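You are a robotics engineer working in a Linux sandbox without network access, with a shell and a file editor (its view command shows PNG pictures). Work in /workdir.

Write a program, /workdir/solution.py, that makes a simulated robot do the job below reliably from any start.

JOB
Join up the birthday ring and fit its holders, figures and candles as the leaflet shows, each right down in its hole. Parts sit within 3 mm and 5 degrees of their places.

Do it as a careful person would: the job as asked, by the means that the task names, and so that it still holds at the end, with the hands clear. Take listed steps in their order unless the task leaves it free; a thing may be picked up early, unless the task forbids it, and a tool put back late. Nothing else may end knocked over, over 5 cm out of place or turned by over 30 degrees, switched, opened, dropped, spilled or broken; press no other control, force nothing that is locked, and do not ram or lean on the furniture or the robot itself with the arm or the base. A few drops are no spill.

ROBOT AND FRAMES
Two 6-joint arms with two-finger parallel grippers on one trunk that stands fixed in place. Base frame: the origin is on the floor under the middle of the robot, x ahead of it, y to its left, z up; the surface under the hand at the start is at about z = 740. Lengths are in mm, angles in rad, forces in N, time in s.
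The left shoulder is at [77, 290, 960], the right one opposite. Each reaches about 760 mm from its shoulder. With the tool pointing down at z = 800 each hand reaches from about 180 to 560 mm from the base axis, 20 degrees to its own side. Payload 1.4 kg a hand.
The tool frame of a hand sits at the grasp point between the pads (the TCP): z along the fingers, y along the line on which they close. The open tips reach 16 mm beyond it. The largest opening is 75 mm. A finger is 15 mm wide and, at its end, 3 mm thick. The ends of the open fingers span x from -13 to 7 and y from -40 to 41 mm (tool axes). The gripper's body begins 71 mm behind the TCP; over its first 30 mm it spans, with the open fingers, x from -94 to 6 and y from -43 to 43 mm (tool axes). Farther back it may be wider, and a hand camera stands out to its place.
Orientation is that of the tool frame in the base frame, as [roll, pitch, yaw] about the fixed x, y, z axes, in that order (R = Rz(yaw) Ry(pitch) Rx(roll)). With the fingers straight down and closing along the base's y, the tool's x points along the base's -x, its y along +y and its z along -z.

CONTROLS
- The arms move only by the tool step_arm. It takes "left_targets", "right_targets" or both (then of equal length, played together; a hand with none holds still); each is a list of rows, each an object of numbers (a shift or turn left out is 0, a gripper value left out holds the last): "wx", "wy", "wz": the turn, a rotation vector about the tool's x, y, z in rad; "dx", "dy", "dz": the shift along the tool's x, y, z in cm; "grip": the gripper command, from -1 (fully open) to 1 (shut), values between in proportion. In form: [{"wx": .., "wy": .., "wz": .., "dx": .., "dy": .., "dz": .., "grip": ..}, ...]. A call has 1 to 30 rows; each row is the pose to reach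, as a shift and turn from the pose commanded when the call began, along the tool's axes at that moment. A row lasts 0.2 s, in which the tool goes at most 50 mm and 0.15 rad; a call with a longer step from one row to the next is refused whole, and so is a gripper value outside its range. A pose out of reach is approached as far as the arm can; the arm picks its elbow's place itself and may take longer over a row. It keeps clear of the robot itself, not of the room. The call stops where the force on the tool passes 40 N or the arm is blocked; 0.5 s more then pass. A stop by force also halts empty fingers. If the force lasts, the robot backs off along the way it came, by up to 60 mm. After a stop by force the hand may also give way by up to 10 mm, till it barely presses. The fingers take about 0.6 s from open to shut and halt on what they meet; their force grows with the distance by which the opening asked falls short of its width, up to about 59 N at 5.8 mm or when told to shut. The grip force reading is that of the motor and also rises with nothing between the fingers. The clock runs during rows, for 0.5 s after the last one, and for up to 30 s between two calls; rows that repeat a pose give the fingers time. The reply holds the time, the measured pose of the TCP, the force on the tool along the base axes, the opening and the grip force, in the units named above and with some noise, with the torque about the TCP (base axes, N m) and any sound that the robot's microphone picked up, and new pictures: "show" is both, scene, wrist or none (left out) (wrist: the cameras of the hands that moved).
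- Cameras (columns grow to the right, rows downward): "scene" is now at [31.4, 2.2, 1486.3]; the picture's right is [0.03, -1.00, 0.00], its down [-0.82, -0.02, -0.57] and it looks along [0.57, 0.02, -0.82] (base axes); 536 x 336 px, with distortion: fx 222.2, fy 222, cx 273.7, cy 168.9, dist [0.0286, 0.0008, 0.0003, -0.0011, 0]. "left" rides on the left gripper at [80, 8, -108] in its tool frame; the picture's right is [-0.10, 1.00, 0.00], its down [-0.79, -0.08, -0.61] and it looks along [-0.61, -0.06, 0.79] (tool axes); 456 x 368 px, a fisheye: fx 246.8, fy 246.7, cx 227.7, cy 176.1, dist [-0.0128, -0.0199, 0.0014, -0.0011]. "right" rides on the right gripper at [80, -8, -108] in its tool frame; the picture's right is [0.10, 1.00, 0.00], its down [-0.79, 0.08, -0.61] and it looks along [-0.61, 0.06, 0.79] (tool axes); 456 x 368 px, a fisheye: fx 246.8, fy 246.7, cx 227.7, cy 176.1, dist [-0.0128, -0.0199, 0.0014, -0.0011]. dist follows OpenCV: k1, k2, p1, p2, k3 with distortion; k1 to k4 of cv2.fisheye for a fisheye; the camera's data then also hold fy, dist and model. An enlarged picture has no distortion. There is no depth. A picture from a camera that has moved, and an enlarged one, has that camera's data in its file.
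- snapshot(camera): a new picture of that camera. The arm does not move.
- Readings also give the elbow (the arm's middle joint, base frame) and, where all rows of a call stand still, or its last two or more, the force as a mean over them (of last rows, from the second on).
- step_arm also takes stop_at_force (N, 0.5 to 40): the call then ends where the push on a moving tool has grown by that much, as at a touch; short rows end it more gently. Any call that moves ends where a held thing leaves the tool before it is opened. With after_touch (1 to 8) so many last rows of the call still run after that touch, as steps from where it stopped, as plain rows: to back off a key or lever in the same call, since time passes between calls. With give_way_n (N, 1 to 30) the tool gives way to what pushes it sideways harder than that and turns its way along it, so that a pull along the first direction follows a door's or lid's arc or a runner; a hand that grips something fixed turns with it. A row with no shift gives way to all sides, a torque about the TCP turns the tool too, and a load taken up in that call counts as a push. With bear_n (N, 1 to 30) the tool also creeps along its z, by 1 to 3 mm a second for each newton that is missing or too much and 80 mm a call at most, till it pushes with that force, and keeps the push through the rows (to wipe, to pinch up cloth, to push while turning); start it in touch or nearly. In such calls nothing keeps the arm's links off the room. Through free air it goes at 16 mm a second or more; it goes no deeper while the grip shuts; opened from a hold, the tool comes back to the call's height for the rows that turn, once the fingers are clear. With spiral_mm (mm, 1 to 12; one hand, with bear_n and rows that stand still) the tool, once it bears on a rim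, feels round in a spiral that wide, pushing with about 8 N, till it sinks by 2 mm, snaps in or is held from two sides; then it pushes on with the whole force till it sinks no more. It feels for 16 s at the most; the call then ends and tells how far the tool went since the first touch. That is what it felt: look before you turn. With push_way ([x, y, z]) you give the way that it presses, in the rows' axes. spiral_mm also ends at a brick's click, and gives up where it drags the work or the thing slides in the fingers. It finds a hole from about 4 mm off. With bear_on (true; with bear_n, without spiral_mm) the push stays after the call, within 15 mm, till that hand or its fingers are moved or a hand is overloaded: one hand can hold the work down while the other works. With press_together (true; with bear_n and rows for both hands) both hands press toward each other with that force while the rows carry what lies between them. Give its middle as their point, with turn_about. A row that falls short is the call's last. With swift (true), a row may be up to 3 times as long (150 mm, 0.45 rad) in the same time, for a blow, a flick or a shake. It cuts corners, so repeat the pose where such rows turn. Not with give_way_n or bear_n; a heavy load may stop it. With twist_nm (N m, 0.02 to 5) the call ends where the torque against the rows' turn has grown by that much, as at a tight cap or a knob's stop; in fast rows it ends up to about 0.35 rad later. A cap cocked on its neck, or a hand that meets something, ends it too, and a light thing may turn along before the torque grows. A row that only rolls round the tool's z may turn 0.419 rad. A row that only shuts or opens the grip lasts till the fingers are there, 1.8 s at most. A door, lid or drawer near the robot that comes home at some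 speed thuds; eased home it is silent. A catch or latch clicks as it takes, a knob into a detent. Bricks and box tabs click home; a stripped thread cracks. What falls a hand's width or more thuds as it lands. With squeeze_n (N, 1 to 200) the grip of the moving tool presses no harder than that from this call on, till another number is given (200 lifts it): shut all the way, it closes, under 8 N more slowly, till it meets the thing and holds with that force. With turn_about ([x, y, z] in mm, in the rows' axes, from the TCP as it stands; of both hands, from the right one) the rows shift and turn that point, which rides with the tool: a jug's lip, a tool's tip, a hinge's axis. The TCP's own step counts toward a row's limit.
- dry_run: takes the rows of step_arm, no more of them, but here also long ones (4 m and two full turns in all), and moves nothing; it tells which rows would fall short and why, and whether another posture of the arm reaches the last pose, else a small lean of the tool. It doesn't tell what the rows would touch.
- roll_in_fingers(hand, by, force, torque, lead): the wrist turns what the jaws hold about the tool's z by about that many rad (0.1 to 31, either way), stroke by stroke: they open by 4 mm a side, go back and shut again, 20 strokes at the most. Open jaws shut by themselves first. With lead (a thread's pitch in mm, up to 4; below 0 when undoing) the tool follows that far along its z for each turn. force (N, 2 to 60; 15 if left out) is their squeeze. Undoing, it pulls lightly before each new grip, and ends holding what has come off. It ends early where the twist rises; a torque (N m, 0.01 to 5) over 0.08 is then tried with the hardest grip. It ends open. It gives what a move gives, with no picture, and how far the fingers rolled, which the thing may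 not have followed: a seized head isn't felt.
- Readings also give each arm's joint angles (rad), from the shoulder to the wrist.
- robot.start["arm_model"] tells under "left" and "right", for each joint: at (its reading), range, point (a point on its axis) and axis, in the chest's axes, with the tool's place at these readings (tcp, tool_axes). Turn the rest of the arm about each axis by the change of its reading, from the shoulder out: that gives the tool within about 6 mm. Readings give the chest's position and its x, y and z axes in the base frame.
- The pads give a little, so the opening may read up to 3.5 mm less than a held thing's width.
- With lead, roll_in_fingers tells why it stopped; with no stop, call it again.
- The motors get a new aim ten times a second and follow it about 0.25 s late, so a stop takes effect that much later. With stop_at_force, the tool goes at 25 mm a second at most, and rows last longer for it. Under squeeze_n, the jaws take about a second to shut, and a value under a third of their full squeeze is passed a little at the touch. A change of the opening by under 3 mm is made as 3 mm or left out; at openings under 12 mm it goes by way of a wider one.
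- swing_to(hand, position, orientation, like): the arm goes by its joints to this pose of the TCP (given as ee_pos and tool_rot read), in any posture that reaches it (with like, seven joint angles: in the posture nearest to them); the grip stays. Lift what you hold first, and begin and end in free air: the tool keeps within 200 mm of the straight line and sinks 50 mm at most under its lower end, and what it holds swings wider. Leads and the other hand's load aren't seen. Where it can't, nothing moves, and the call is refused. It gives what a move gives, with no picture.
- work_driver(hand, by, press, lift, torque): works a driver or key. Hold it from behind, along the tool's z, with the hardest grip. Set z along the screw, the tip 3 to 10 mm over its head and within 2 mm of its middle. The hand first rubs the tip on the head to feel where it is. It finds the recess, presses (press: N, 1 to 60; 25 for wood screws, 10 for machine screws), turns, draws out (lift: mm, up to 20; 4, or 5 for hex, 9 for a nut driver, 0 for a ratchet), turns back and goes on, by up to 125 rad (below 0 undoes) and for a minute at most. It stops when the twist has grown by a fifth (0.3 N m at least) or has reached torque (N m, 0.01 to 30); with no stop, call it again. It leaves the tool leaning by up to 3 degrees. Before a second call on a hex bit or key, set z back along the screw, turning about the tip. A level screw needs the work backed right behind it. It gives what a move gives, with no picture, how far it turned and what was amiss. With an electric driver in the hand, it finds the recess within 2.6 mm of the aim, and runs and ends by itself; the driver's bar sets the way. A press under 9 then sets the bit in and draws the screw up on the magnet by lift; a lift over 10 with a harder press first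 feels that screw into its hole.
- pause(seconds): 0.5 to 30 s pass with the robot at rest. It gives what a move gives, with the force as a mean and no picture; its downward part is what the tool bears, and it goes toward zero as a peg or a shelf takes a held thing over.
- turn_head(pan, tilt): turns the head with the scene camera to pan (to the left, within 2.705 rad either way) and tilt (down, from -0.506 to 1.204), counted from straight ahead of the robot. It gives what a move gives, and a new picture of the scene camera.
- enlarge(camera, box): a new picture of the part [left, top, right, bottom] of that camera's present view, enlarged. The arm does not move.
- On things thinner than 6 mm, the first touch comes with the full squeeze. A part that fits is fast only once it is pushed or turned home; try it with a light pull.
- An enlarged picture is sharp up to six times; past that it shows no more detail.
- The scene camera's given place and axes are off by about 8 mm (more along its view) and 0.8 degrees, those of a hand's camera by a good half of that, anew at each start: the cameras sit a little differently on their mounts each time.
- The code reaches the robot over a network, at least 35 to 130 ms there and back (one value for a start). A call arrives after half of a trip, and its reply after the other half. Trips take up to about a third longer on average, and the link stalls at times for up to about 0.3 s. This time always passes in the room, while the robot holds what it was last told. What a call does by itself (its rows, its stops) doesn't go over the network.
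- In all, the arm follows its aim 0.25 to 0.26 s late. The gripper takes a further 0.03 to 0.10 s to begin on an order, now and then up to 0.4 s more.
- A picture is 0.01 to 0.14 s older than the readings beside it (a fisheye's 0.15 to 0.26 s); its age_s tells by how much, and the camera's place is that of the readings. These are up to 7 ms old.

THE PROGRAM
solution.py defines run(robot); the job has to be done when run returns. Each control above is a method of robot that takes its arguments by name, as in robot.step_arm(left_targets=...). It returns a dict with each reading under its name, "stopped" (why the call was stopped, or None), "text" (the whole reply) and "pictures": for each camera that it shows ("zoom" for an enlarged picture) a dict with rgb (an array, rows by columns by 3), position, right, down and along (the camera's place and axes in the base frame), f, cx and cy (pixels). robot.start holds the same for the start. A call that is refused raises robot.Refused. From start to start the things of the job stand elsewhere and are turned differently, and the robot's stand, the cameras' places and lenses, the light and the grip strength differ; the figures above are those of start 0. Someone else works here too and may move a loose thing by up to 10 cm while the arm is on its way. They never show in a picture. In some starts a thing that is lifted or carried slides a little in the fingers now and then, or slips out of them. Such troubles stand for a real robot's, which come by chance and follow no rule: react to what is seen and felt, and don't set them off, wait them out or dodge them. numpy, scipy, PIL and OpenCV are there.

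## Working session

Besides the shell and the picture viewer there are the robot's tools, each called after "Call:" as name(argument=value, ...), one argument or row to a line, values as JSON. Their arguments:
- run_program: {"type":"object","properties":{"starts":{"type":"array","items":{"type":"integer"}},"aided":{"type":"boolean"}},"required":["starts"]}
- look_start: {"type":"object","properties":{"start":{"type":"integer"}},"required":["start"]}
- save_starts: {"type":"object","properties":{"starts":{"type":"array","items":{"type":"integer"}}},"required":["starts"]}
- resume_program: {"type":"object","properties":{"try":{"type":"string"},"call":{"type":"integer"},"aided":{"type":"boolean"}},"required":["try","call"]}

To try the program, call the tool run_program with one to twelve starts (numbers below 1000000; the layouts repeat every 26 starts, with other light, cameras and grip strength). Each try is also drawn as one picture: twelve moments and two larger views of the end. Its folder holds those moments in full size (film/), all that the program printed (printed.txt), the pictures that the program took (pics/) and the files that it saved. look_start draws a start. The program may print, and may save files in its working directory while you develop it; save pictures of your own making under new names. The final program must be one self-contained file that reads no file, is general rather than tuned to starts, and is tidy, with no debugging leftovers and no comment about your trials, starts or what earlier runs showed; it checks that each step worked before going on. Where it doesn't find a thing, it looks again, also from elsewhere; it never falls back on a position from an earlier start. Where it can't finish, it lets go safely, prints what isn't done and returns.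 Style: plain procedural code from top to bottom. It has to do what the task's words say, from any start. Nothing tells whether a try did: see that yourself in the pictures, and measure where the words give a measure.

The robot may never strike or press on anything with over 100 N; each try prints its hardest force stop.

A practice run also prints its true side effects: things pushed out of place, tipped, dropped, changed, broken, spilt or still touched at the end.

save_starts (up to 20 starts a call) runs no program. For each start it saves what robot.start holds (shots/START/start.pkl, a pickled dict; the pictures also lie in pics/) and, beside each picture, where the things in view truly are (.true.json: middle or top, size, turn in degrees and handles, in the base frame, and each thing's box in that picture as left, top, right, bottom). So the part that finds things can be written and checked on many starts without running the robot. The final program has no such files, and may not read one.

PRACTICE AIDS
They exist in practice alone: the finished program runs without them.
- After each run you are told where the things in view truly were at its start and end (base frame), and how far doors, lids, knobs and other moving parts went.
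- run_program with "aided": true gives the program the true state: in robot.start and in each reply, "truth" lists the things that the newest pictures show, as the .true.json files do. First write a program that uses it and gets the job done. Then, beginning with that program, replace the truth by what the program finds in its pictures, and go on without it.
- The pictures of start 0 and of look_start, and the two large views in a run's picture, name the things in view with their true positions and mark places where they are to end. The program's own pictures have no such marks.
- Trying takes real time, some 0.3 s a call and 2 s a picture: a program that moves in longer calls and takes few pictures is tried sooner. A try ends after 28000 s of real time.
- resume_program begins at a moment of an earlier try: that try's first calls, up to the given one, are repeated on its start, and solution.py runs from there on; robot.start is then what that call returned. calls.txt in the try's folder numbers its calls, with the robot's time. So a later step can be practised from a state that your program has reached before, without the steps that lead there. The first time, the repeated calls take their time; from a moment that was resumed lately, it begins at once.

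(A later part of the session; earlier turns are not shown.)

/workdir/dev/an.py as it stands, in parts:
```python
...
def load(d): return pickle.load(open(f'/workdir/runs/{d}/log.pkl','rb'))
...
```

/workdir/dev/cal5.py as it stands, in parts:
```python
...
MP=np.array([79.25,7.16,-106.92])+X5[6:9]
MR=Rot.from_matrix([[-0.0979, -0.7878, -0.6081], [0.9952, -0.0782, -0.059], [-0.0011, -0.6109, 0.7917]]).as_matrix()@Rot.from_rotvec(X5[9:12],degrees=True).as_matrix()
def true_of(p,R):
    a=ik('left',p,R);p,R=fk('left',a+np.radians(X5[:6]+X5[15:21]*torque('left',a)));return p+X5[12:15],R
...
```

```bash
cd /workdir && ls && ls dev runs tmp && cat dev/lib0.py dev/kin0.py
```

```text
dev
pics
runs
shots
solution.py
start0
tmp
dev:
an.py
cal5.py
fit0.py
kin0.py
lib0.py

runs:
002_start1
004_start0
005_start11
005_start6
006_start0
006_start1
006_start10
006_start12
006_start13
006_start2
006_start3
006_start4
006_start5
006_start7
006_start8
006_start9
007_start14
007_start15
007_start16
007_start17
007_start18
007_start19
007_start20
007_start21
007_start22
007_start23
007_start24
007_start25
008_start5
009_start5

tmp:
a.png
b.png
c.png
cal5.pkl
g2.py
grid.py
kin.py
m.png
mont.py
t.py
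tr.py
import numpy as np, pickle, cv2
from scipy.spatial.transform import Rotation as Rot
np.set_printoptions(precision=2,suppress=True,linewidth=160)
LOG=[]; ST={}
def call(name,tag='',**k):
    r=getattr(ST['robot'],name)(**k)
    LOG.append((tag,name,k,r))
    if 'left_ee_pos' in r: ST['r']=r
    return r
def save(): pickle.dump(LOG,open('log.pkl','wb'))
def begin(robot): ST['robot']=robot; ST['r']=robot.start; LOG.append(('start','start',{},robot.start))
def pose(h,r=None):
    r=r or ST['r']
    return np.array(r[h+'_ee_pos'],float),Rot.from_euler('xyz',r[h+'_tool_rot']).as_matrix()
def ori(yaw,tilt): return Rot.from_euler('ZY',[yaw,-tilt],degrees=True).as_matrix()@np.diag([-1.,1,-1])
def rows(dp,dw,n,grip=None,hold=0):
    o=[]
    for i in list(range(1,n+1))+[n]*hold:
        d=dict(zip(('dx','dy','dz','wx','wy','wz'),map(float,np.r_[dp/10,dw]*i/n)))
        if grip is not None: d['grip']=grip
        o.append(d)
    return o
def move(h,p,R,tag='',step=30,hold=1,grip=None,**k):
    p0,R0=pose(h)
    dp=R0.T@(np.array(p,float)-p0);dw=Rot.from_matrix(R0.T@R).as_rotvec()
    n=int(max(1,np.ceil(np.linalg.norm(dp)/step),np.ceil(np.linalg.norm(dw)/0.12)))
    r=call('step_arm',tag,**{h+'_targets':rows(dp,dw,n,grip,hold)},**k)
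    p1,R1=pose(h)
    print(tag,'err',p1-p,np.degrees(Rot.from_matrix(R1@R.T).as_rotvec()),'F',r[h+'_contact_force'],r['stopped'],r['t'])
    return r
def shift(h,d,tag='',n=1,hold=1,**k):
    p0,R0=pose(h)
    r=call('step_arm',tag,**{h+'_targets':rows(R0.T@np.array(d,float),np.zeros(3),n,None,hold)},**k)
    p1,R1=pose(h)
    print(tag,d,'went',p1-p0,np.degrees(Rot.from_matrix(R1@R0.T).as_rotvec()),'F',r[h+'_contact_force'],r['stopped'],r['t'])
    return r
def swing(h,p,R,tag=''):
    return call('swing_to',tag,hand=h,position=[float(v) for v in p],orientation=[float(v) for v in Rot.from_matrix(R).as_euler('xyz')])
def zoom(c,u,v,w,tag=''):
    h=w*(368/456 if c!='scene' else 336/536)
    return call('enlarge',tag,camera=c,box=[int(u-w),int(v-h),int(u+w),int(v+h)])
def spx(p,P):
    d=np.array(P)-p['position']
    return p['cx']+p['f']*d@p['right']/(d@p['along']), p['cy']+p['f']*d@p['down']/(d@p['along'])
SIDE={'left':-1,'right':1}
def rot(axis,a):
    c,s=np.cos(a),np.sin(a);i,j=(axis+1)%3,(axis+2)%3
    M=np.eye(3);M[i,i]=M[j,j]=c;M[i,j]=-s;M[j,i]=s
    return M
def canon(h,q):
    s=SIDE[h];return np.array([s*q[0],q[1],q[3],q[4],s*(q[5]-np.pi/2),s*q[6]])
LINK=np.array([[20,0,0],[0,0,264],[-60,0,245],[0,0,74],[0,0,0],[44,0,166.25]])
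def chain(h,a):
    p=np.array([60,-300.*SIDE[h],960]);R=np.eye(3);o=[]
    for ax,v,l in zip((2,1,1,1,0,2),a,LINK):
        R=R@rot(ax,v);o.append((p,R[:,ax]));p=p+R@l
    return p,R,o
def fk(h,a): return chain(h,a)[:2]
def ik(h,p,R):
    w=p-R@LINK[5]-[60,-300*SIDE[h],960]
    a1=np.arctan2(w[1],w[0]);M=rot(2,-a1)@R
    pitch=np.arctan2(M[0,2],M[2,2])%(2*np.pi);a5=-np.arcsin(M[1,2]);a6=np.arctan2(M[1,0],M[1,1])
    x=np.hypot(w[0],w[1])-20-74*np.sin(pitch);z=w[2]-74*np.cos(pitch)
    l2=np.hypot(60,245);c=(x*x+z*z-264**2-l2**2)/(2*264*l2)
    if abs(c)>1: return None
    b=np.arccos(c);a2=np.arctan2(x,z)-np.arctan2(l2*np.sin(b),264+l2*c);a3=b+np.arctan2(60,245)
    return np.array([a1,a2,a3,pitch-a2-a3,a5,a6])
def torque(h,a):
    p,R,o=chain(h,a)
    M=[(1,1.3,(o[1][0]+o[2][0])/2),(2,1.0,(o[2][0]+o[3][0])/2),(3,.45,o[4][0]),(5,1.0,p+R@[-44,0,-100])]
    return np.array([sum(m*np.cross(c-o[j][0],[0,0,-9.81e-3])@o[j][1] for k,m,c in M if k>=j) for j in range(6)])
def mount(h):
    s=-SIDE[h]
    al=np.array([-.61,-.06*s,.79]);al/=np.linalg.norm(al);r=np.array([-.1*s,1,0]);r-=al*(r@al);r/=np.linalg.norm(r)
    return np.array([80,8.*s,-108]),np.array([r,np.cross(al,r),al]).T
```

```bash
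cd /workdir && cat dev/cal5.py dev/an.py dev/fit0.py && cat solution.py | tail -80
```

```text
X5=np.array([-0.021, -4.178, 1.736, -3.525, 0.656, 0.762, -0.779, 1.378, -2.483, -0.529, 0.383, 0.273, -3.308, -0.81, 0.698, -0.0, 0.248, 0.245, 0.808, 1.599, 0.0])
MP=np.array([79.25,7.16,-106.92])+X5[6:9]
MR=Rot.from_matrix([[-0.0979, -0.7878, -0.6081], [0.9952, -0.0782, -0.059], [-0.0011, -0.6109, 0.7917]]).as_matrix()@Rot.from_rotvec(X5[9:12],degrees=True).as_matrix()
def true_of(p,R):
    a=ik('left',p,R);p,R=fk('left',a+np.radians(X5[:6]+X5[15:21]*torque('left',a)));return p+X5[12:15],R
def read_of(p,R):
    a=ik('left',np.array(p,float)-X5[12:15],R);return fk('left',a-np.radians(X5[:6]+X5[15:21]*torque('left',a)))
def go(p,R,tag='go',fine=1,**k):
    t=read_of(p,R)
    for i in range(1+fine): move('left',*t,tag,**k)
def fpx(P):
    p,R=true_of(*pose('left'));d=MR.T@(R.T@(np.array(P)-p)-MP);th=np.arctan2(np.hypot(d[0],d[1]),d[2])
    return np.array([227.7,176.1])+246.8*th*d[:2]/np.hypot(d[0],d[1])
import pickle,numpy as np,cv2,glob
from scipy.spatial.transform import Rotation as Rot
np.set_printoptions(precision=2,suppress=True,linewidth=170)
def load(d): return pickle.load(open(f'/workdir/runs/{d}/log.pkl','rb'))
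def proj(p,P):
    d=np.asarray(P,float)-p['position'];z=d@p['along']
    return np.stack([p['cx']+p['f']*(d@p['right'])/z,p['cy']+p['f']*(d@p['down'])/z],-1)
def ortho(p,c,z,w,h,res):
    X,Y=np.meshgrid(np.arange(-w,w,res),np.arange(-h,h,res))
    uv=proj(p,np.stack([c[0]-Y,c[1]-X,0*X+z],-1)).astype(np.float32)
    return cv2.remap(p['rgb'],uv[...,0],uv[...,1],cv2.INTER_CUBIC)
from an import *
from scipy.optimize import least_squares
def rot2(a): return np.array([[np.cos(a),-np.sin(a)],[np.sin(a),np.cos(a)]])
G0=dict(Ro=114,Ri=66,gap=0.4,kd=11,kr=8,nw=5.5,sd=11,sr=8.8,sw=6.2,hr=8.7,H=20)
def edges(G):
    P=[];N=[]
    def arc(c,r,a0,a1,n,sg,M=np.eye(2)):
        a=np.radians(np.linspace(a0,a1,n));d=np.c_[np.cos(a),np.sin(a)]
        P.append((np.array(c)+r*d)@M.T);N.append(sg*d@M.T)
    def line(a,b,n,nr,M):
        P.append(np.linspace(a,b,n)@M.T);N.append(np.tile(nr,(n,1))@M.T)
    arc((0,0),G['Ro'],-58.5,58.5,80,1);arc((0,0),G['Ri'],-58,58,50,-1)
    M=rot2(np.pi/3)
    line((68,-G['gap']),(82,-G['gap']),8,(0,1),M);line((98,-G['gap']),(112,-G['gap']),8,(0,1),M)
    line((90-G['nw'],1),(90-G['nw'],4),3,(-1,0),M);line((90+G['nw'],1),(90+G['nw'],4),3,(1,0),M)
    arc((90,G['kd']),G['kr'],-35,215,24,1,M)
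    M=rot2(-np.pi/3)
    line((68,G['gap']),(82,G['gap']),8,(0,-1),M);line((98,G['gap']),(112,G['gap']),8,(0,-1),M)
    line((90-G['sw'],1.5),(90-G['sw'],4),3,(1,0),M);line((90+G['sw'],1.5),(90+G['sw'],4),3,(-1,0),M)
    arc((90,G['sd']),G['sr'],-35,215,24,-1,M)
    for a in (-40,0,40): arc(90*rot2(np.radians(a))[:,0],G['hr'],0,345,24,-1)
    P=np.vstack(P);N=np.vstack(N)
    return np.c_[P,np.full(len(P),G['H'])],np.c_[N,np.zeros(len(P))]
def cam(p): return np.array(p['position']),np.array([p['right'],p['down'],p['along']]).T
def pix(p,Q): return np.c_[p['cx']+p['f']*Q[:,0]/Q[:,2],p['cy']+p['f']*Q[:,1]/Q[:,2]]
def search(img,uv,n,S,key):
    s=np.arange(-S-1,S+1.01,0.5);t=np.c_[-n[:,1],n[:,0]]
    pr=0
    for k in (-1,0,1):
        xy=(uv[:,None]+s[None,:,None]*n[:,None]+k*t[:,None]).astype(np.float32)
        pr=pr+cv2.remap(img,xy[...,0],xy[...,1],cv2.INTER_LINEAR,borderMode=cv2.BORDER_REPLICATE)/3
    g=np.linalg.norm(pr[:,2:]-pr[:,:-2],axis=2);s=s[1:-1]
    ins=pr[:,:-2];ins=np.concatenate([ins[:,:1].repeat(3,1),ins[:,:-3]],1)
    out=pr[:,2:];out=np.concatenate([out[:,3:],out[:,-1:].repeat(3,1)],1)
    w=g*key(ins,out)*np.exp(-0.5*(s/S)**2)
    j=np.clip(w.argmax(1),1,len(s)-2);i=np.arange(len(j))
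    a,b,c=g[i,j-1],g[i,j],g[i,j+1]
    d=np.clip(0.5*(a-c)/np.minimum(a-2*b+c,-1e-6),-1,1)
    return s[j]+0.5*d,w[i,j]
def bluekey(ins,out): return (ins[...,2]-ins[...,0]>35)*(ins[...,2]>out[...,2])*~((out.max(2)-out.min(2)<14)&(out.max(2)<110))
def fit(p,R,t,G,scales=(20,12,6,3,2,2),key=bluekey):
    img=cv2.GaussianBlur(p['rgb'].astype(np.float32),(0,0),0.7)
    P,N=edges(G);T=np.cross([0,0,1],N)
    for S in scales:
        Q=P@R.T+t;uv=pix(p,Q);tt=pix(p,(P+0.1*T)@R.T+t)-uv;tt/=np.linalg.norm(tt,axis=1)[:,None]
        n=np.c_[-tt[:,1],tt[:,0]];n*=np.sign(((pix(p,(P+0.1*N)@R.T+t)-uv)*n).sum(1))[:,None]
        d,w=search(img,uv,n,S,key)
        ok=(w>6)&(uv.min(1)>3)&(uv[:,0]<img.shape[1]-4)&(uv[:,1]<img.shape[0]-4)
        tg=uv+d[:,None]*n
        f=lambda x:((pix(p,P[ok]@(Rot.from_rotvec(x[:3]).as_matrix()@R).T+t+x[3:])-tg[ok])*n[ok]).sum(1)
        x=least_squares(f,np.zeros(6),loss='cauchy',f_scale=max(0.3,S/6),x_scale=[.01]*3+[1]*3).x
        res=f(x);R=Rot.from_rotvec(x[:3]).as_matrix()@R;t=t+x[3:]
    return R,t,(ok,tg,n),res
def init(p,Rw,tw,G):
    c,Rc=cam(p);R=Rc.T@Rw;t=Rc.T@(tw-c)
    P,N=edges(G);uv=pix(p,P@R.T+t)
    m=np.zeros(p['rgb'].shape[:2],np.float32)
    o=np.vstack([uv[:80],uv[80:130][::-1]]);cv2.fillPoly(m,[o.astype(np.int32)],1)
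    im=p['rgb'].astype(int);b=((im[...,2]-im[...,0]>35)&(im[...,2]>170)).astype(np.float32)
    b-=0.5*((b==0)&(im.max(2)>100))
    B=cv2.copyMakeBorder(b,60,60,60,60,0);s=cv2.matchTemplate(B,m,cv2.TM_CCORR)
    dy,dx=np.array(np.unravel_index(s.argmax(),s.shape))-60
    r=Rot.from_rotvec([-dy/p['f'],dx/p['f'],0]).as_matrix()
    return r@R,r@t
def draw(p,R,t,G,sc=2):
    im=cv2.resize(p['rgb'],None,fx=sc,fy=sc,interpolation=cv2.INTER_CUBIC)
    for u in pix(p,edges(G)[0]@R.T+t): cv2.circle(im,tuple(((u+.5)*sc*16-8).astype(int)),16,(255,0,0),-1,cv2.LINE_AA,4)
    return im
    print(tag,d,'went',p1-p0,np.degrees(Rot.from_matrix(R1@R0.T).as_rotvec()),'F',r[h+'_contact_force'],r['stopped'],r['t'])
    return r
def swing(h,p,R,tag=''):
    return call('swing_to',tag,hand=h,position=[float(v) for v in p],orientation=[float(v) for v in Rot.from_matrix(R).as_euler('xyz')])
def zoom(c,u,v,w,tag=''):
    h=w*(368/456 if c!='scene' else 336/536)
    return call('enlarge',tag,camera=c,box=[int(u-w),int(v-h),int(u+w),int(v+h)])
def spx(p,P):
    d=np.array(P)-p['position']
    return p['cx']+p['f']*d@p['right']/(d@p['along']), p['cy']+p['f']*d@p['down']/(d@p['along'])
SIDE={'left':-1,'right':1}
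def rot(axis,a):
    c,s=np.cos(a),np.sin(a);i,j=(axis+1)%3,(axis+2)%3
    M=np.eye(3);M[i,i]=M[j,j]=c;M[i,j]=-s;M[j,i]=s
    return M
def canon(h,q):
    s=SIDE[h];return np.array([s*q[0],q[1],q[3],q[4],s*(q[5]-np.pi/2),s*q[6]])
LINK=np.array([[20,0,0],[0,0,264],[-60,0,245],[0,0,74],[0,0,0],[44,0,166.25]])
def chain(h,a):
    p=np.array([60,-300.*SIDE[h],960]);R=np.eye(3);o=[]
    for ax,v,l in zip((2,1,1,1,0,2),a,LINK):
        R=R@rot(ax,v);o.append((p,R[:,ax]));p=p+R@l
    return p,R,o
def fk(h,a): return chain(h,a)[:2]
def ik(h,p,R):
    w=p-R@LINK[5]-[60,-300*SIDE[h],960]
    a1=np.arctan2(w[1],w[0]);M=rot(2,-a1)@R
    pitch=np.arctan2(M[0,2],M[2,2])%(2*np.pi);a5=-np.arcsin(M[1,2]);a6=np.arctan2(M[1,0],M[1,1])
    x=np.hypot(w[0],w[1])-20-74*np.sin(pitch);z=w[2]-74*np.cos(pitch)
    l2=np.hypot(60,245);c=(x*x+z*z-264**2-l2**2)/(2*264*l2)
    if abs(c)>1: return None
    b=np.arccos(c);a2=np.arctan2(x,z)-np.arctan2(l2*np.sin(b),264+l2*c);a3=b+np.arctan2(60,245)
    return np.array([a1,a2,a3,pitch-a2-a3,a5,a6])
def torque(h,a):
    p,R,o=chain(h,a)
    M=[(1,1.3,(o[1][0]+o[2][0])/2),(2,1.0,(o[2][0]+o[3][0])/2),(3,.45,o[4][0]),(5,1.0,p+R@[-44,0,-100])]
    return np.array([sum(m*np.cross(c-o[j][0],[0,0,-9.81e-3])@o[j][1] for k,m,c in M if k>=j) for j in range(6)])
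def mount(h):
    s=-SIDE[h]
    al=np.array([-.61,-.06*s,.79]);al/=np.linalg.norm(al);r=np.array([-.1*s,1,0]);r-=al*(r@al);r/=np.linalg.norm(r)
    return np.array([80,8.*s,-108]),np.array([r,np.cross(al,r),al]).T
X5=np.array([-0.021, -4.178, 1.736, -3.525, 0.656, 0.762, -0.779, 1.378, -2.483, -0.529, 0.383, 0.273, -3.308, -0.81, 0.698, -0.0, 0.248, 0.245, 0.808, 1.599, 0.0])
MP=np.array([79.25,7.16,-106.92])+X5[6:9]
MR=Rot.from_matrix([[-0.0979, -0.7878, -0.6081], [0.9952, -0.0782, -0.059], [-0.0011, -0.6109, 0.7917]]).as_matrix()@Rot.from_rotvec(X5[9:12],degrees=True).as_matrix()
def true_of(p,R):
    a=ik('left',p,R);p,R=fk('left',a+np.radians(X5[:6]+X5[15:21]*torque('left',a)));return p+X5[12:15],R
def read_of(p,R):
    a=ik('left',np.array(p,float)-X5[12:15],R);return fk('left',a-np.radians(X5[:6]+X5[15:21]*torque('left',a)))
def go(p,R,tag='go',fine=1,**k):
    t=read_of(p,R)
    for i in range(1+fine): move('left',*t,tag,**k)
def fpx(P):
    p,R=true_of(*pose('left'));d=MR.T@(R.T@(np.array(P)-p)-MP);th=np.arctan2(np.hypot(d[0],d[1]),d[2])
    return np.array([227.7,176.1])+246.8*th*d[:2]/np.hypot(d[0],d[1])
def run(robot):
    begin(robot)
    swing('right',[230,-450,1030],ori(-28,0))
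    p=call('turn_head',pan=0.1,tilt=0.95)['pictures']['scene']
    P=np.array([380,30,1000.]);v=P+[0,60,0]-p['position'];v/=np.linalg.norm(v)
    z=np.array([0,-1.,0]);z-=v*(z@v);z/=np.linalg.norm(z)
    for k,R in enumerate((np.array([np.cross(-v,z),-v,z]).T,np.array([-v,np.cross(z,-v),z]).T,np.array([np.cross(v,z),v,z]).T)):
        try:
            swing('left',*read_of(P,R))
            go(P,R,fine=0)
            call('step_arm',left_targets=[{'grip':0.2 if k==1 else -1}])
            u,w=spx(p,P+[0,70,0]);zoom('scene',u,w,90,'grip')
            u,w=spx(p,P+[0,25,0]);zoom('scene',u,w,44,'grip')
        except Exception as e: print(k,e)
    call('step_arm',left_targets=[{'grip':-1}])
    swing('left',[330,100,930],ori(-30,30))
    for name,P,up in (('holder',[335,15,760],35),('pear',[410,15,780],35),('toad',[410,-60,780],35),('tree',[425,-195,775],45),('candle',[485,40,800],30)):
        P=np.array(P,float)
        for dy in (0,):
            yaw={'candle':-15,'toad':-25,'tree':-35}.get(name,np.degrees(np.arctan2(P[1]-300,P[0]-60)))
            R=ori(yaw,38);T=P-35*R[:,2]+[0,0,up-20]
            go(T+[0,0,60],R,fine=0);go(T,R)
            call('snapshot',name,camera='left')
            u,w=fpx(P);zoom('left',u,w,38 if name=='holder' else 60 if name!='candle' else 80,name)
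            go(T+[0,0,60],R,fine=0)
    save()
```

```bash
cd /workdir && ls runs/006_start5 runs/006_start5/pics runs/009_start5/pics runs/004_start0/pics; cat tmp/grid.py; cat shots/5/pics/*scene.true.json | head -c 3000
```

```text
runs/004_start0/pics:
000_left.json
000_left.png
000_right.json
000_right.png
000_scene.json
000_scene.png
003_scene.json
003_scene.png
004_zoom.json
004_zoom.png
005_zoom.json
005_zoom.png
006_zoom.json
006_zoom.png
007_zoom.json
007_zoom.png
008_zoom.json
008_zoom.png
009_zoom.json
009_zoom.png
010_zoom.json
010_zoom.png
011_scene.json
011_scene.png
012_zoom.json
012_zoom.png
013_zoom.json
013_zoom.png
014_zoom.json
014_zoom.png

runs/006_start5:
calls.txt
film
film.png
log.pkl
pics
printed.txt
solution.py

runs/006_start5/pics:
000_left.json
000_left.png
000_right.json
000_right.png
000_scene.json
000_scene.png
003_scene.json
003_scene.png
004_zoom.json
004_zoom.png
005_zoom.json
005_zoom.png
006_zoom.json
006_zoom.png
007_zoom.json
007_zoom.png
008_zoom.json
008_zoom.png
009_zoom.json
009_zoom.png

runs/009_start5/pics:
000_left.json
000_left.png
000_right.json
000_right.png
000_scene.json
000_scene.png
002_scene.json
002_scene.png
008_zoom.json
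008_zoom.png
009_zoom.json
009_zoom.png
016_left.json
016_left.png
017_zoom.json
017_zoom.png
023_left.json
023_left.png
024_zoom.json
024_zoom.png
030_left.json
030_left.png
031_zoom.json
031_zoom.png
037_left.json
037_left.png
038_zoom.json
038_zoom.png
045_left.json
045_left.png
046_zoom.json
046_zoom.png
import sys,cv2,numpy as np
out=sys.argv[1]; n=int(sys.argv[2]); sc=float(sys.argv[3])
ims=[cv2.imread(f) for f in sys.argv[4:]]
ims=[cv2.resize(i,None,fx=sc,fy=sc,interpolation=cv2.INTER_CUBIC if sc>1 else cv2.INTER_AREA) for i in ims]
H=max(i.shape[0] for i in ims);W=max(i.shape[1] for i in ims)
R=(len(ims)+n-1)//n
o=np.zeros((R*H,n*W,3),np.uint8)
for k,i in enumerate(ims):
    o[k//n*H:k//n*H+i.shape[0],k%n*W:k%n*W+i.shape[1]]=i
    cv2.putText(o,sys.argv[4+k].split('/')[-1][:-4],(k%n*W+3,k//n*H+14),0,0.45,(0,255,255),1)
cv2.imwrite(out,o)
{"time_s": 0.0, "things": [{"name": "blue ring piece", "centre": [430.0, 205.0, 758.0], "size": [197.0, 85.0, 20.0], "yaw": -90.0, "tilt": 0, "foot_top_z": [748.0, 768.0], "box": [244, 133, 295, 157]}, {"name": "orange ring piece", "centre": [504.0, 549.0, 758.0], "size": [197.0, 85.0, 20.0], "yaw": 14.0, "tilt": 0, "foot_top_z": [748.0, 768.0], "box": [186, 97, 204, 120]}, {"name": "pink ring piece", "centre": [270.0, 541.0, 758.0], "size": [197.0, 85.0, 20.0], "yaw": 68.0, "tilt": 0, "foot_top_z": [748.0, 768.0], "box": [164, 128, 192, 162]}, {"name": "candle holder", "centre": [335.0, 15.0, 760.0], "size": [30.0, 30.0, 25.0], "yaw": -90.0, "tilt": 0, "foot_top_z": [748.0, 773.0], "box": [308, 179, 317, 187]}, {"name": "birthday candle", "centre": [485.0, 40.0, 792.0], "size": [12.0, 12.0, 88.0], "yaw": -90.0, "tilt": 0, "foot_top_z": [748.0, 836.0], "box": [318, 133, 325, 146]}, {"name": "candle holder", "centre": [335.0, -60.0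, 760.0], "size": [30.0, 30.0, 25.0], "yaw": -90.0, "tilt": 0, "foot_top_z": [748.0, 773.0], "box": [330, 187, 339, 196]}, {"name": "birthday candle", "centre": [485.0, 0.0, 792.0], "size": [12.0, 12.0, 88.0], "yaw": -90.0, "tilt": 0, "foot_top_z": [748.0, 836.0], "box": [329, 137, 336, 150]}, {"name": "candle holder", "centre": [335.0, -135.0, 760.0], "size": [30.0, 30.0, 25.0], "yaw": -90.0, "tilt": 0, "foot_top_z": [748.0, 773.0], "box": [353, 196, 363, 205]}, {"name": "birthday candle", "centre": [485.0, -40.0, 792.0], "size": [12.0, 12.0, 88.0], "yaw": -90.0, "tilt": 0, "foot_top_z": [748.0, 836.0], "box": [340, 141, 348, 154]}, {"name": "candle holder", "centre": [267.0, 15.0, 760.0], "size": [30.0, 30.0, 25.0], "yaw": -90.0, "tilt": 0, "foot_top_z": [748.0, 773.0], "box": [301, 196, 310, 205]}, {"name": "birthday candle", "centre": [485.0, -80.0, 792.0], "size": [12.0, 12.0, 88.0], "yaw": -90.0, "tilt": 0, "foot_top_z": [748.0, 836.0], "box": [351, 145, 360, 158]}, {"name": "candle holder", "centre": [267.0, -60.0, 760.0], "size": [30.0, 30.0, 25.0], "yaw": -90.0, "tilt": 0, "foot_top_z": [748.0, 773.0], "box": [324, 205, 334, 215]}, {"name": "birthday candle", "centre": [485.0, -120.0, 792.0], "size": [12.0, 12.0, 88.0], "yaw": -90.0, "tilt": 0, "foot_top_z": [748.0, 836.0]}, {"name": "candle holder", "centre": [267.0, -135.0, 760.0], "size": [30.0, 30.0, 25.0], "yaw": -90.0, "tilt": 0, "foot_top_z": [748.0, 773.0], "box": [347, 215, 357, 225]}, {"name": "birthday candle", "centre": [485.0, -160.0, 792.0], "size": [12.0, 12.0, 88.0], "yaw": -90.0, "tilt": 0, "foot_top_z": [748.0, 836.0]}, {"name": "toadstool figure", "centre": [410.0, -60.0, 777.0], "size": [39.0, 39.0, 58.0], "yaw": -90.0, "tilt": 0, "foot_top_z": [748.0, 806.0], "box": [337, 162, 350, 175]}]}
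```

View /workdir/start0/pics/000_scene.png

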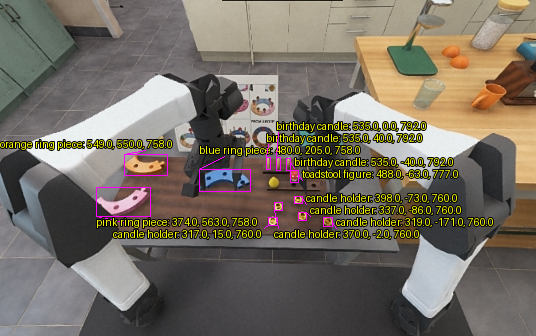

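```bash
cd /workdir && rm -f tmp/a.png tmp/b.png; python3 tmp/grid.py tmp/a.png 3 1 runs/006_start3/pics/00[3-9]*.png; python3 tmp/grid.py tmp/b.png 3 1 runs/009_start5/pics/0{17,24,31,38,46,09}_zoom.png
```

```text
(no output)
```

View /workdir/tmp/a.png

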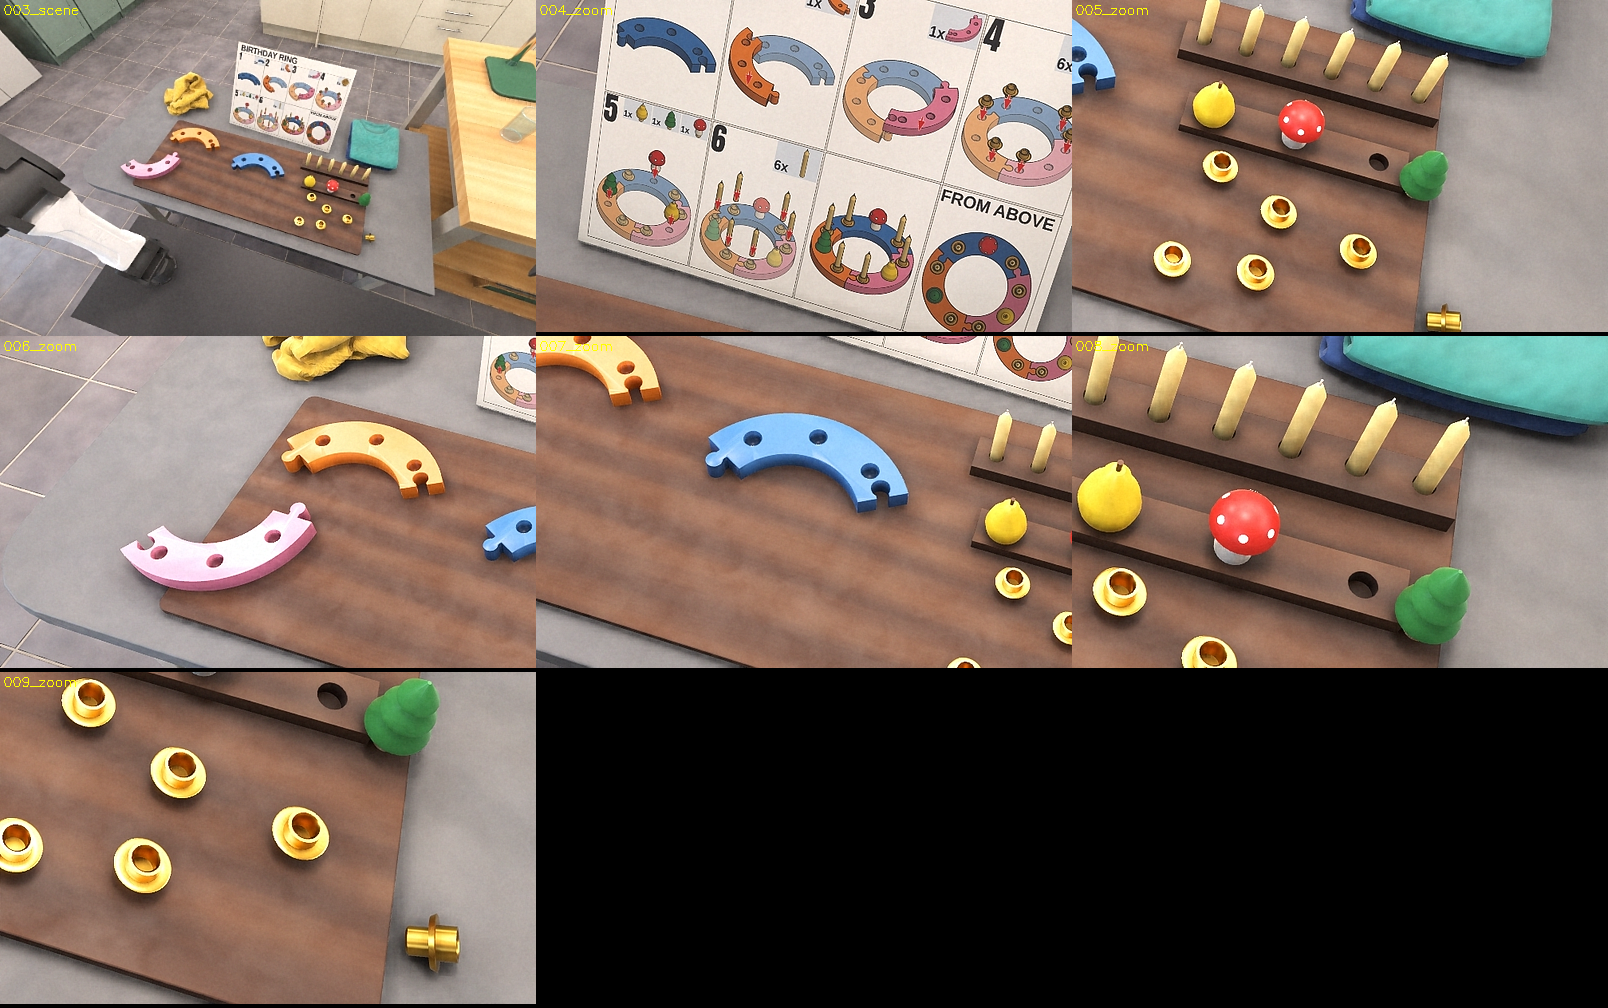

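View /workdir/tmp/b.png

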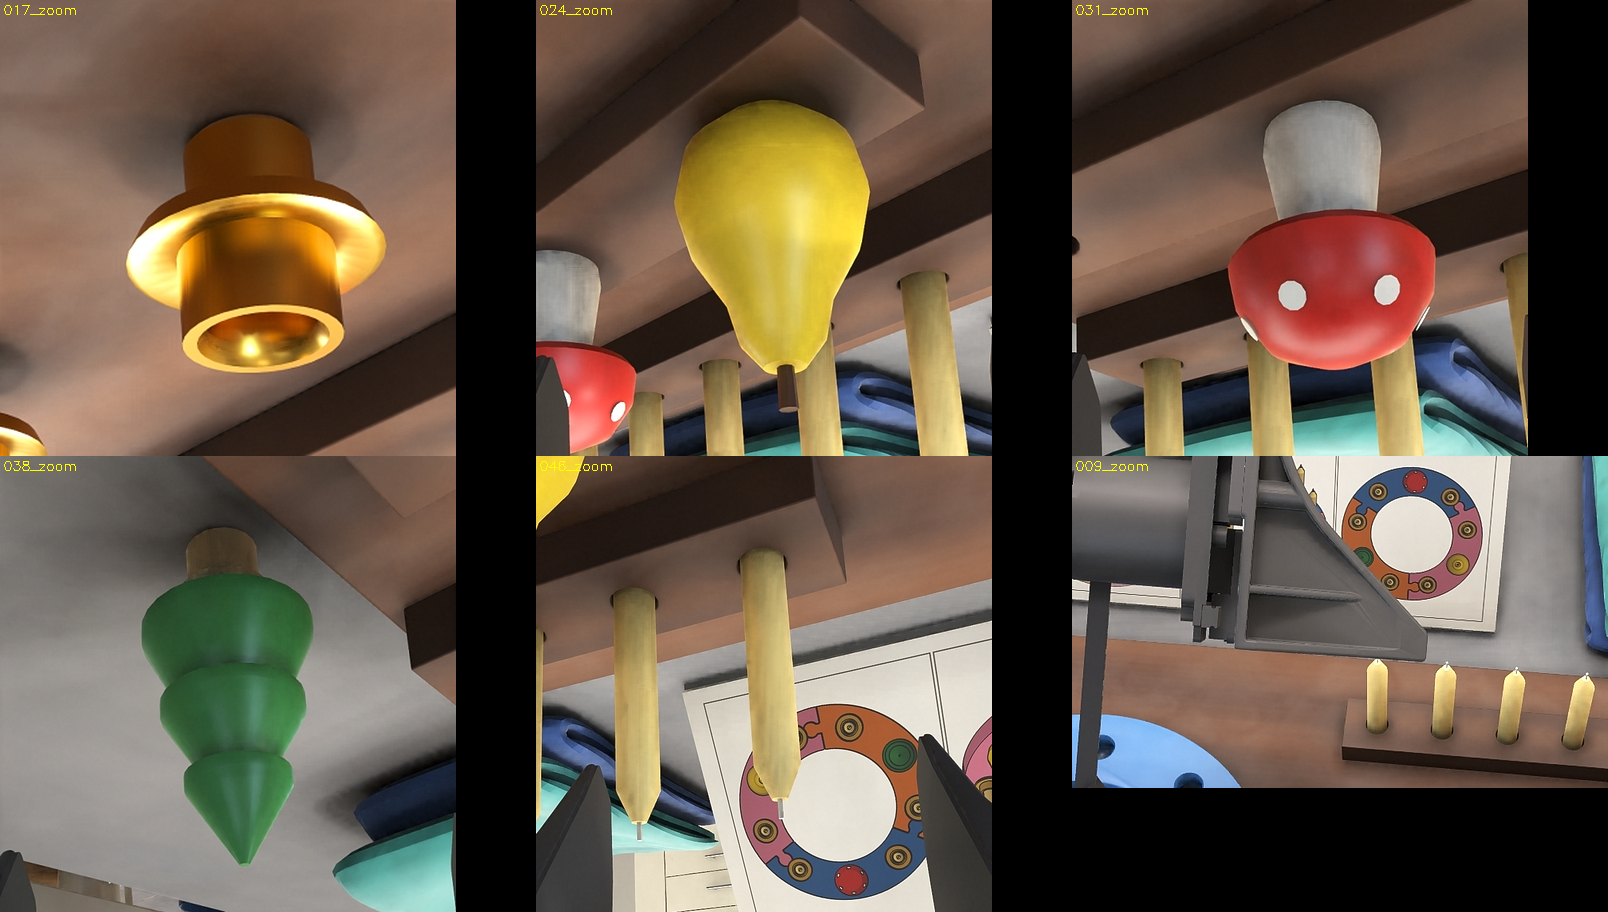

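```bash
cd /workdir && cat > dev/lathe0.py <<'EOF'
from an import *
from scipy.optimize import least_squares
exec(open('/workdir/dev/kin0.py').read())
def pose(h,r): return np.array(r[h+'_ee_pos'],float),Rot.from_euler('xyz',r[h+'_tool_rot']).as_matrix()
exec(open('/workdir/dev/cal5.py').read())
def lathe(prof,eye,crease=(),step=1.0):
    prof=np.asarray(prof,float);d=np.diff(prof,axis=0);L=np.hypot(*d.T);n=np.c_[d[:,1],-d[:,0]]/L[:,None]
    rho=np.hypot(eye[0],eye[1]);a0=np.arctan2(eye[1],eye[0])
    k=n[:,1]*(eye[2]-prof[:-1,1])-n[:,0]*prof[:-1,0]
    out=[]
    for j in range(len(d)):
        if abs(n[j,0])*rho>abs(k[j]) and n[j,0]>0:
            a=np.arccos(-k[j]/(n[j,0]*rho));m=max(1,int(L[j]/step));s=(np.arange(m)+.5)/m
            for sg in (-1,1): out.append(np.c_[j+s,0*s+a0+sg*a,0*s])
        if j:
            m=max(8,int(2*np.pi*prof[j,0]/step));a=(np.arange(m)+.5)*2*np.pi/m
            f0=n[j-1,0]*rho*np.cos(a)+k[j-1]>0;f1=n[j,0]*rho*np.cos(a)+k[j]>0
            convex=d[j-1,0]*d[j,1]-d[j-1,1]*d[j,0]>0
            ok=((f0!=f1)&convex)|(f0&f1&(j in crease))
            out.append(np.c_[0*a+j,a0+a,0*a+1][ok])
    o=np.vstack(out);P,T=points(prof,o)
    mask=np.zeros((1000,300),np.uint8);cv2.fillPoly(mask,[np.round(prof*10).astype(np.int32)],1);mask=cv2.erode(mask,np.ones((4,4)))
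    v=eye-P;v/=np.linalg.norm(v,axis=1)[:,None];Q=P[:,None]+v[:,None]*np.arange(1,70,.7)[:,None]
    hid=mask[np.clip(Q[...,2]*10,0,999).astype(int),np.clip(np.hypot(Q[...,0],Q[...,1])*10,0,299).astype(int)].any(1)
    return o[~hid]
def points(prof,o):
    prof=np.asarray(prof,float);i=np.arange(len(prof));r=np.interp(o[:,0],i,prof[:,0]);z=np.interp(o[:,0],i,prof[:,1])
    c,s=np.cos(o[:,1]),np.sin(o[:,1]);d=np.diff(prof,axis=0)[np.minimum(o[:,0].astype(int),len(prof)-2)]
    T=np.where(o[:,2:]>0,np.c_[-s,c,0*c],np.c_[d[:,0]*c,d[:,0]*s,d[:,1]])
    return np.c_[r*c,r*s,z],T/np.linalg.norm(T,axis=1)[:,None]
def pix(p,Q): return np.c_[p['cx']+p['f']*Q[:,0]/Q[:,2],p['cy']+p['f']*Q[:,1]/Q[:,2]]
def search(img,uv,n,S):
    s=np.arange(-S-1,S+1.01,0.5);t=np.c_[-n[:,1],n[:,0]];pr=0
    for k in (-1,0,1):
        xy=(uv[:,None]+s[None,:,None]*n[:,None]+k*t[:,None]).astype(np.float32)
        pr=pr+cv2.remap(img,xy[...,0],xy[...,1],cv2.INTER_LINEAR,borderMode=cv2.BORDER_REPLICATE)/3
    g=np.linalg.norm(pr[:,2:]-pr[:,:-2],axis=2);s=s[1:-1]
    w=g*np.exp(-0.5*(s/S)**2)
    j=np.clip(w.argmax(1),1,len(s)-2);i=np.arange(len(j));a,b,c=g[i,j-1],g[i,j],g[i,j+1]
    return s[j]+0.5*np.clip(0.5*(a-c)/np.minimum(a-2*b+c,-1e-6),-1,1),w[i,j]
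def truecam(r):
    p,R=true_of(*pose('left',r));return p+R@MP,R@MR
def draw(p,prof,R,t,cr=(),sc=2,zmin=-1):
    im=cv2.resize(p['rgb'],None,fx=sc,fy=sc,interpolation=cv2.INTER_CUBIC)
    P=points(prof,lathe(prof,-R.T@t,cr))[0];P=P[P[:,2]>zmin]
    for u in pix(p,P@R.T+t): cv2.circle(im,tuple(((u+.5)*sc*16-8).astype(int)),16,(0,255,255),-1,cv2.LINE_AA,4)
    return im[...,::-1]
EOF
cat > tmp/t.py <<'EOF'
import sys;sys.path.insert(0,'/workdir/dev')
from lathe0 import *
L=load('009_start5');V={}
for tag,name,k,r in L:
    if 'left_ee_pos' in r: last=r
    if name=='enlarge' and tag!='grip': V[tag]=(r['pictures']['zoom'],truecam(last))
pickle.dump(V,open('/workdir/tmp/V.pkl','wb'))
PR=dict(holder=([(0,0),(7,0),(8,1),(8,11),(13.5,11),(15,14),(9.2,13),(9.2,25),(7.5,25),(6.5,23),(6.5,13),(0,13)],(4,5,7,8),[335,15,748]),
 pear=([(0,0),(7,0),(8,1),(8,11),(12,11),(17,15),(19,23),(16,35),(10,46),(8,53),(4,58),(1.5,58),(1.5,66),(0,66)],(),[410,15,748]),
 toad=([(0,0),(7,0),(8,1),(8,11),(10,11),(11.5,15),(10,33),(18,33),(19.5,37),(17,47),(10,55),(0,58)],(),[410,-60,748]),
 tree=([(0,0),(7,0),(8,1),(8,11),(16,11),(18,14),(10,32),(15,33),(7,48),(11,49),(1,72),(0,72)],(),[425,-195,740]),
 candle=([(0,0),(6,0),(6,72),(2.5,81),(.6,81),(.6,88),(0,88)],(),[485,40,748]))
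o=[]
for k,(pr,cr,P) in PR.items():
    p,(c,Rc)=V[k];print(k,c,p['f'])
    o.append(draw(p,pr,Rc.T,Rc.T@(np.array(P)-c),cr,1))
o.append(o[0]*0)
cv2.imwrite('/workdir/tmp/a.png',np.vstack([np.hstack(o[:3]),np.hstack(o[3:])]))
EOF
python3 tmp/t.py; grep -h -o '{"name": "fir[^}]*}' -r shots/*/pics/*.true.json | head -5;  grep -h -o '{"name": "pear[^}]*}' -r shots/*/pics/*.true.json | head -5
```

```text
holder [236.32 130.01 839.68] 1398.7
pear [298.84 116.31 859.71] 851.4
toad [276.28  10.58 859.53] 852.3
tree [ 306.56 -102.04  864.24] 838.7
candle [340.91  85.74 874.53] 617.8
```

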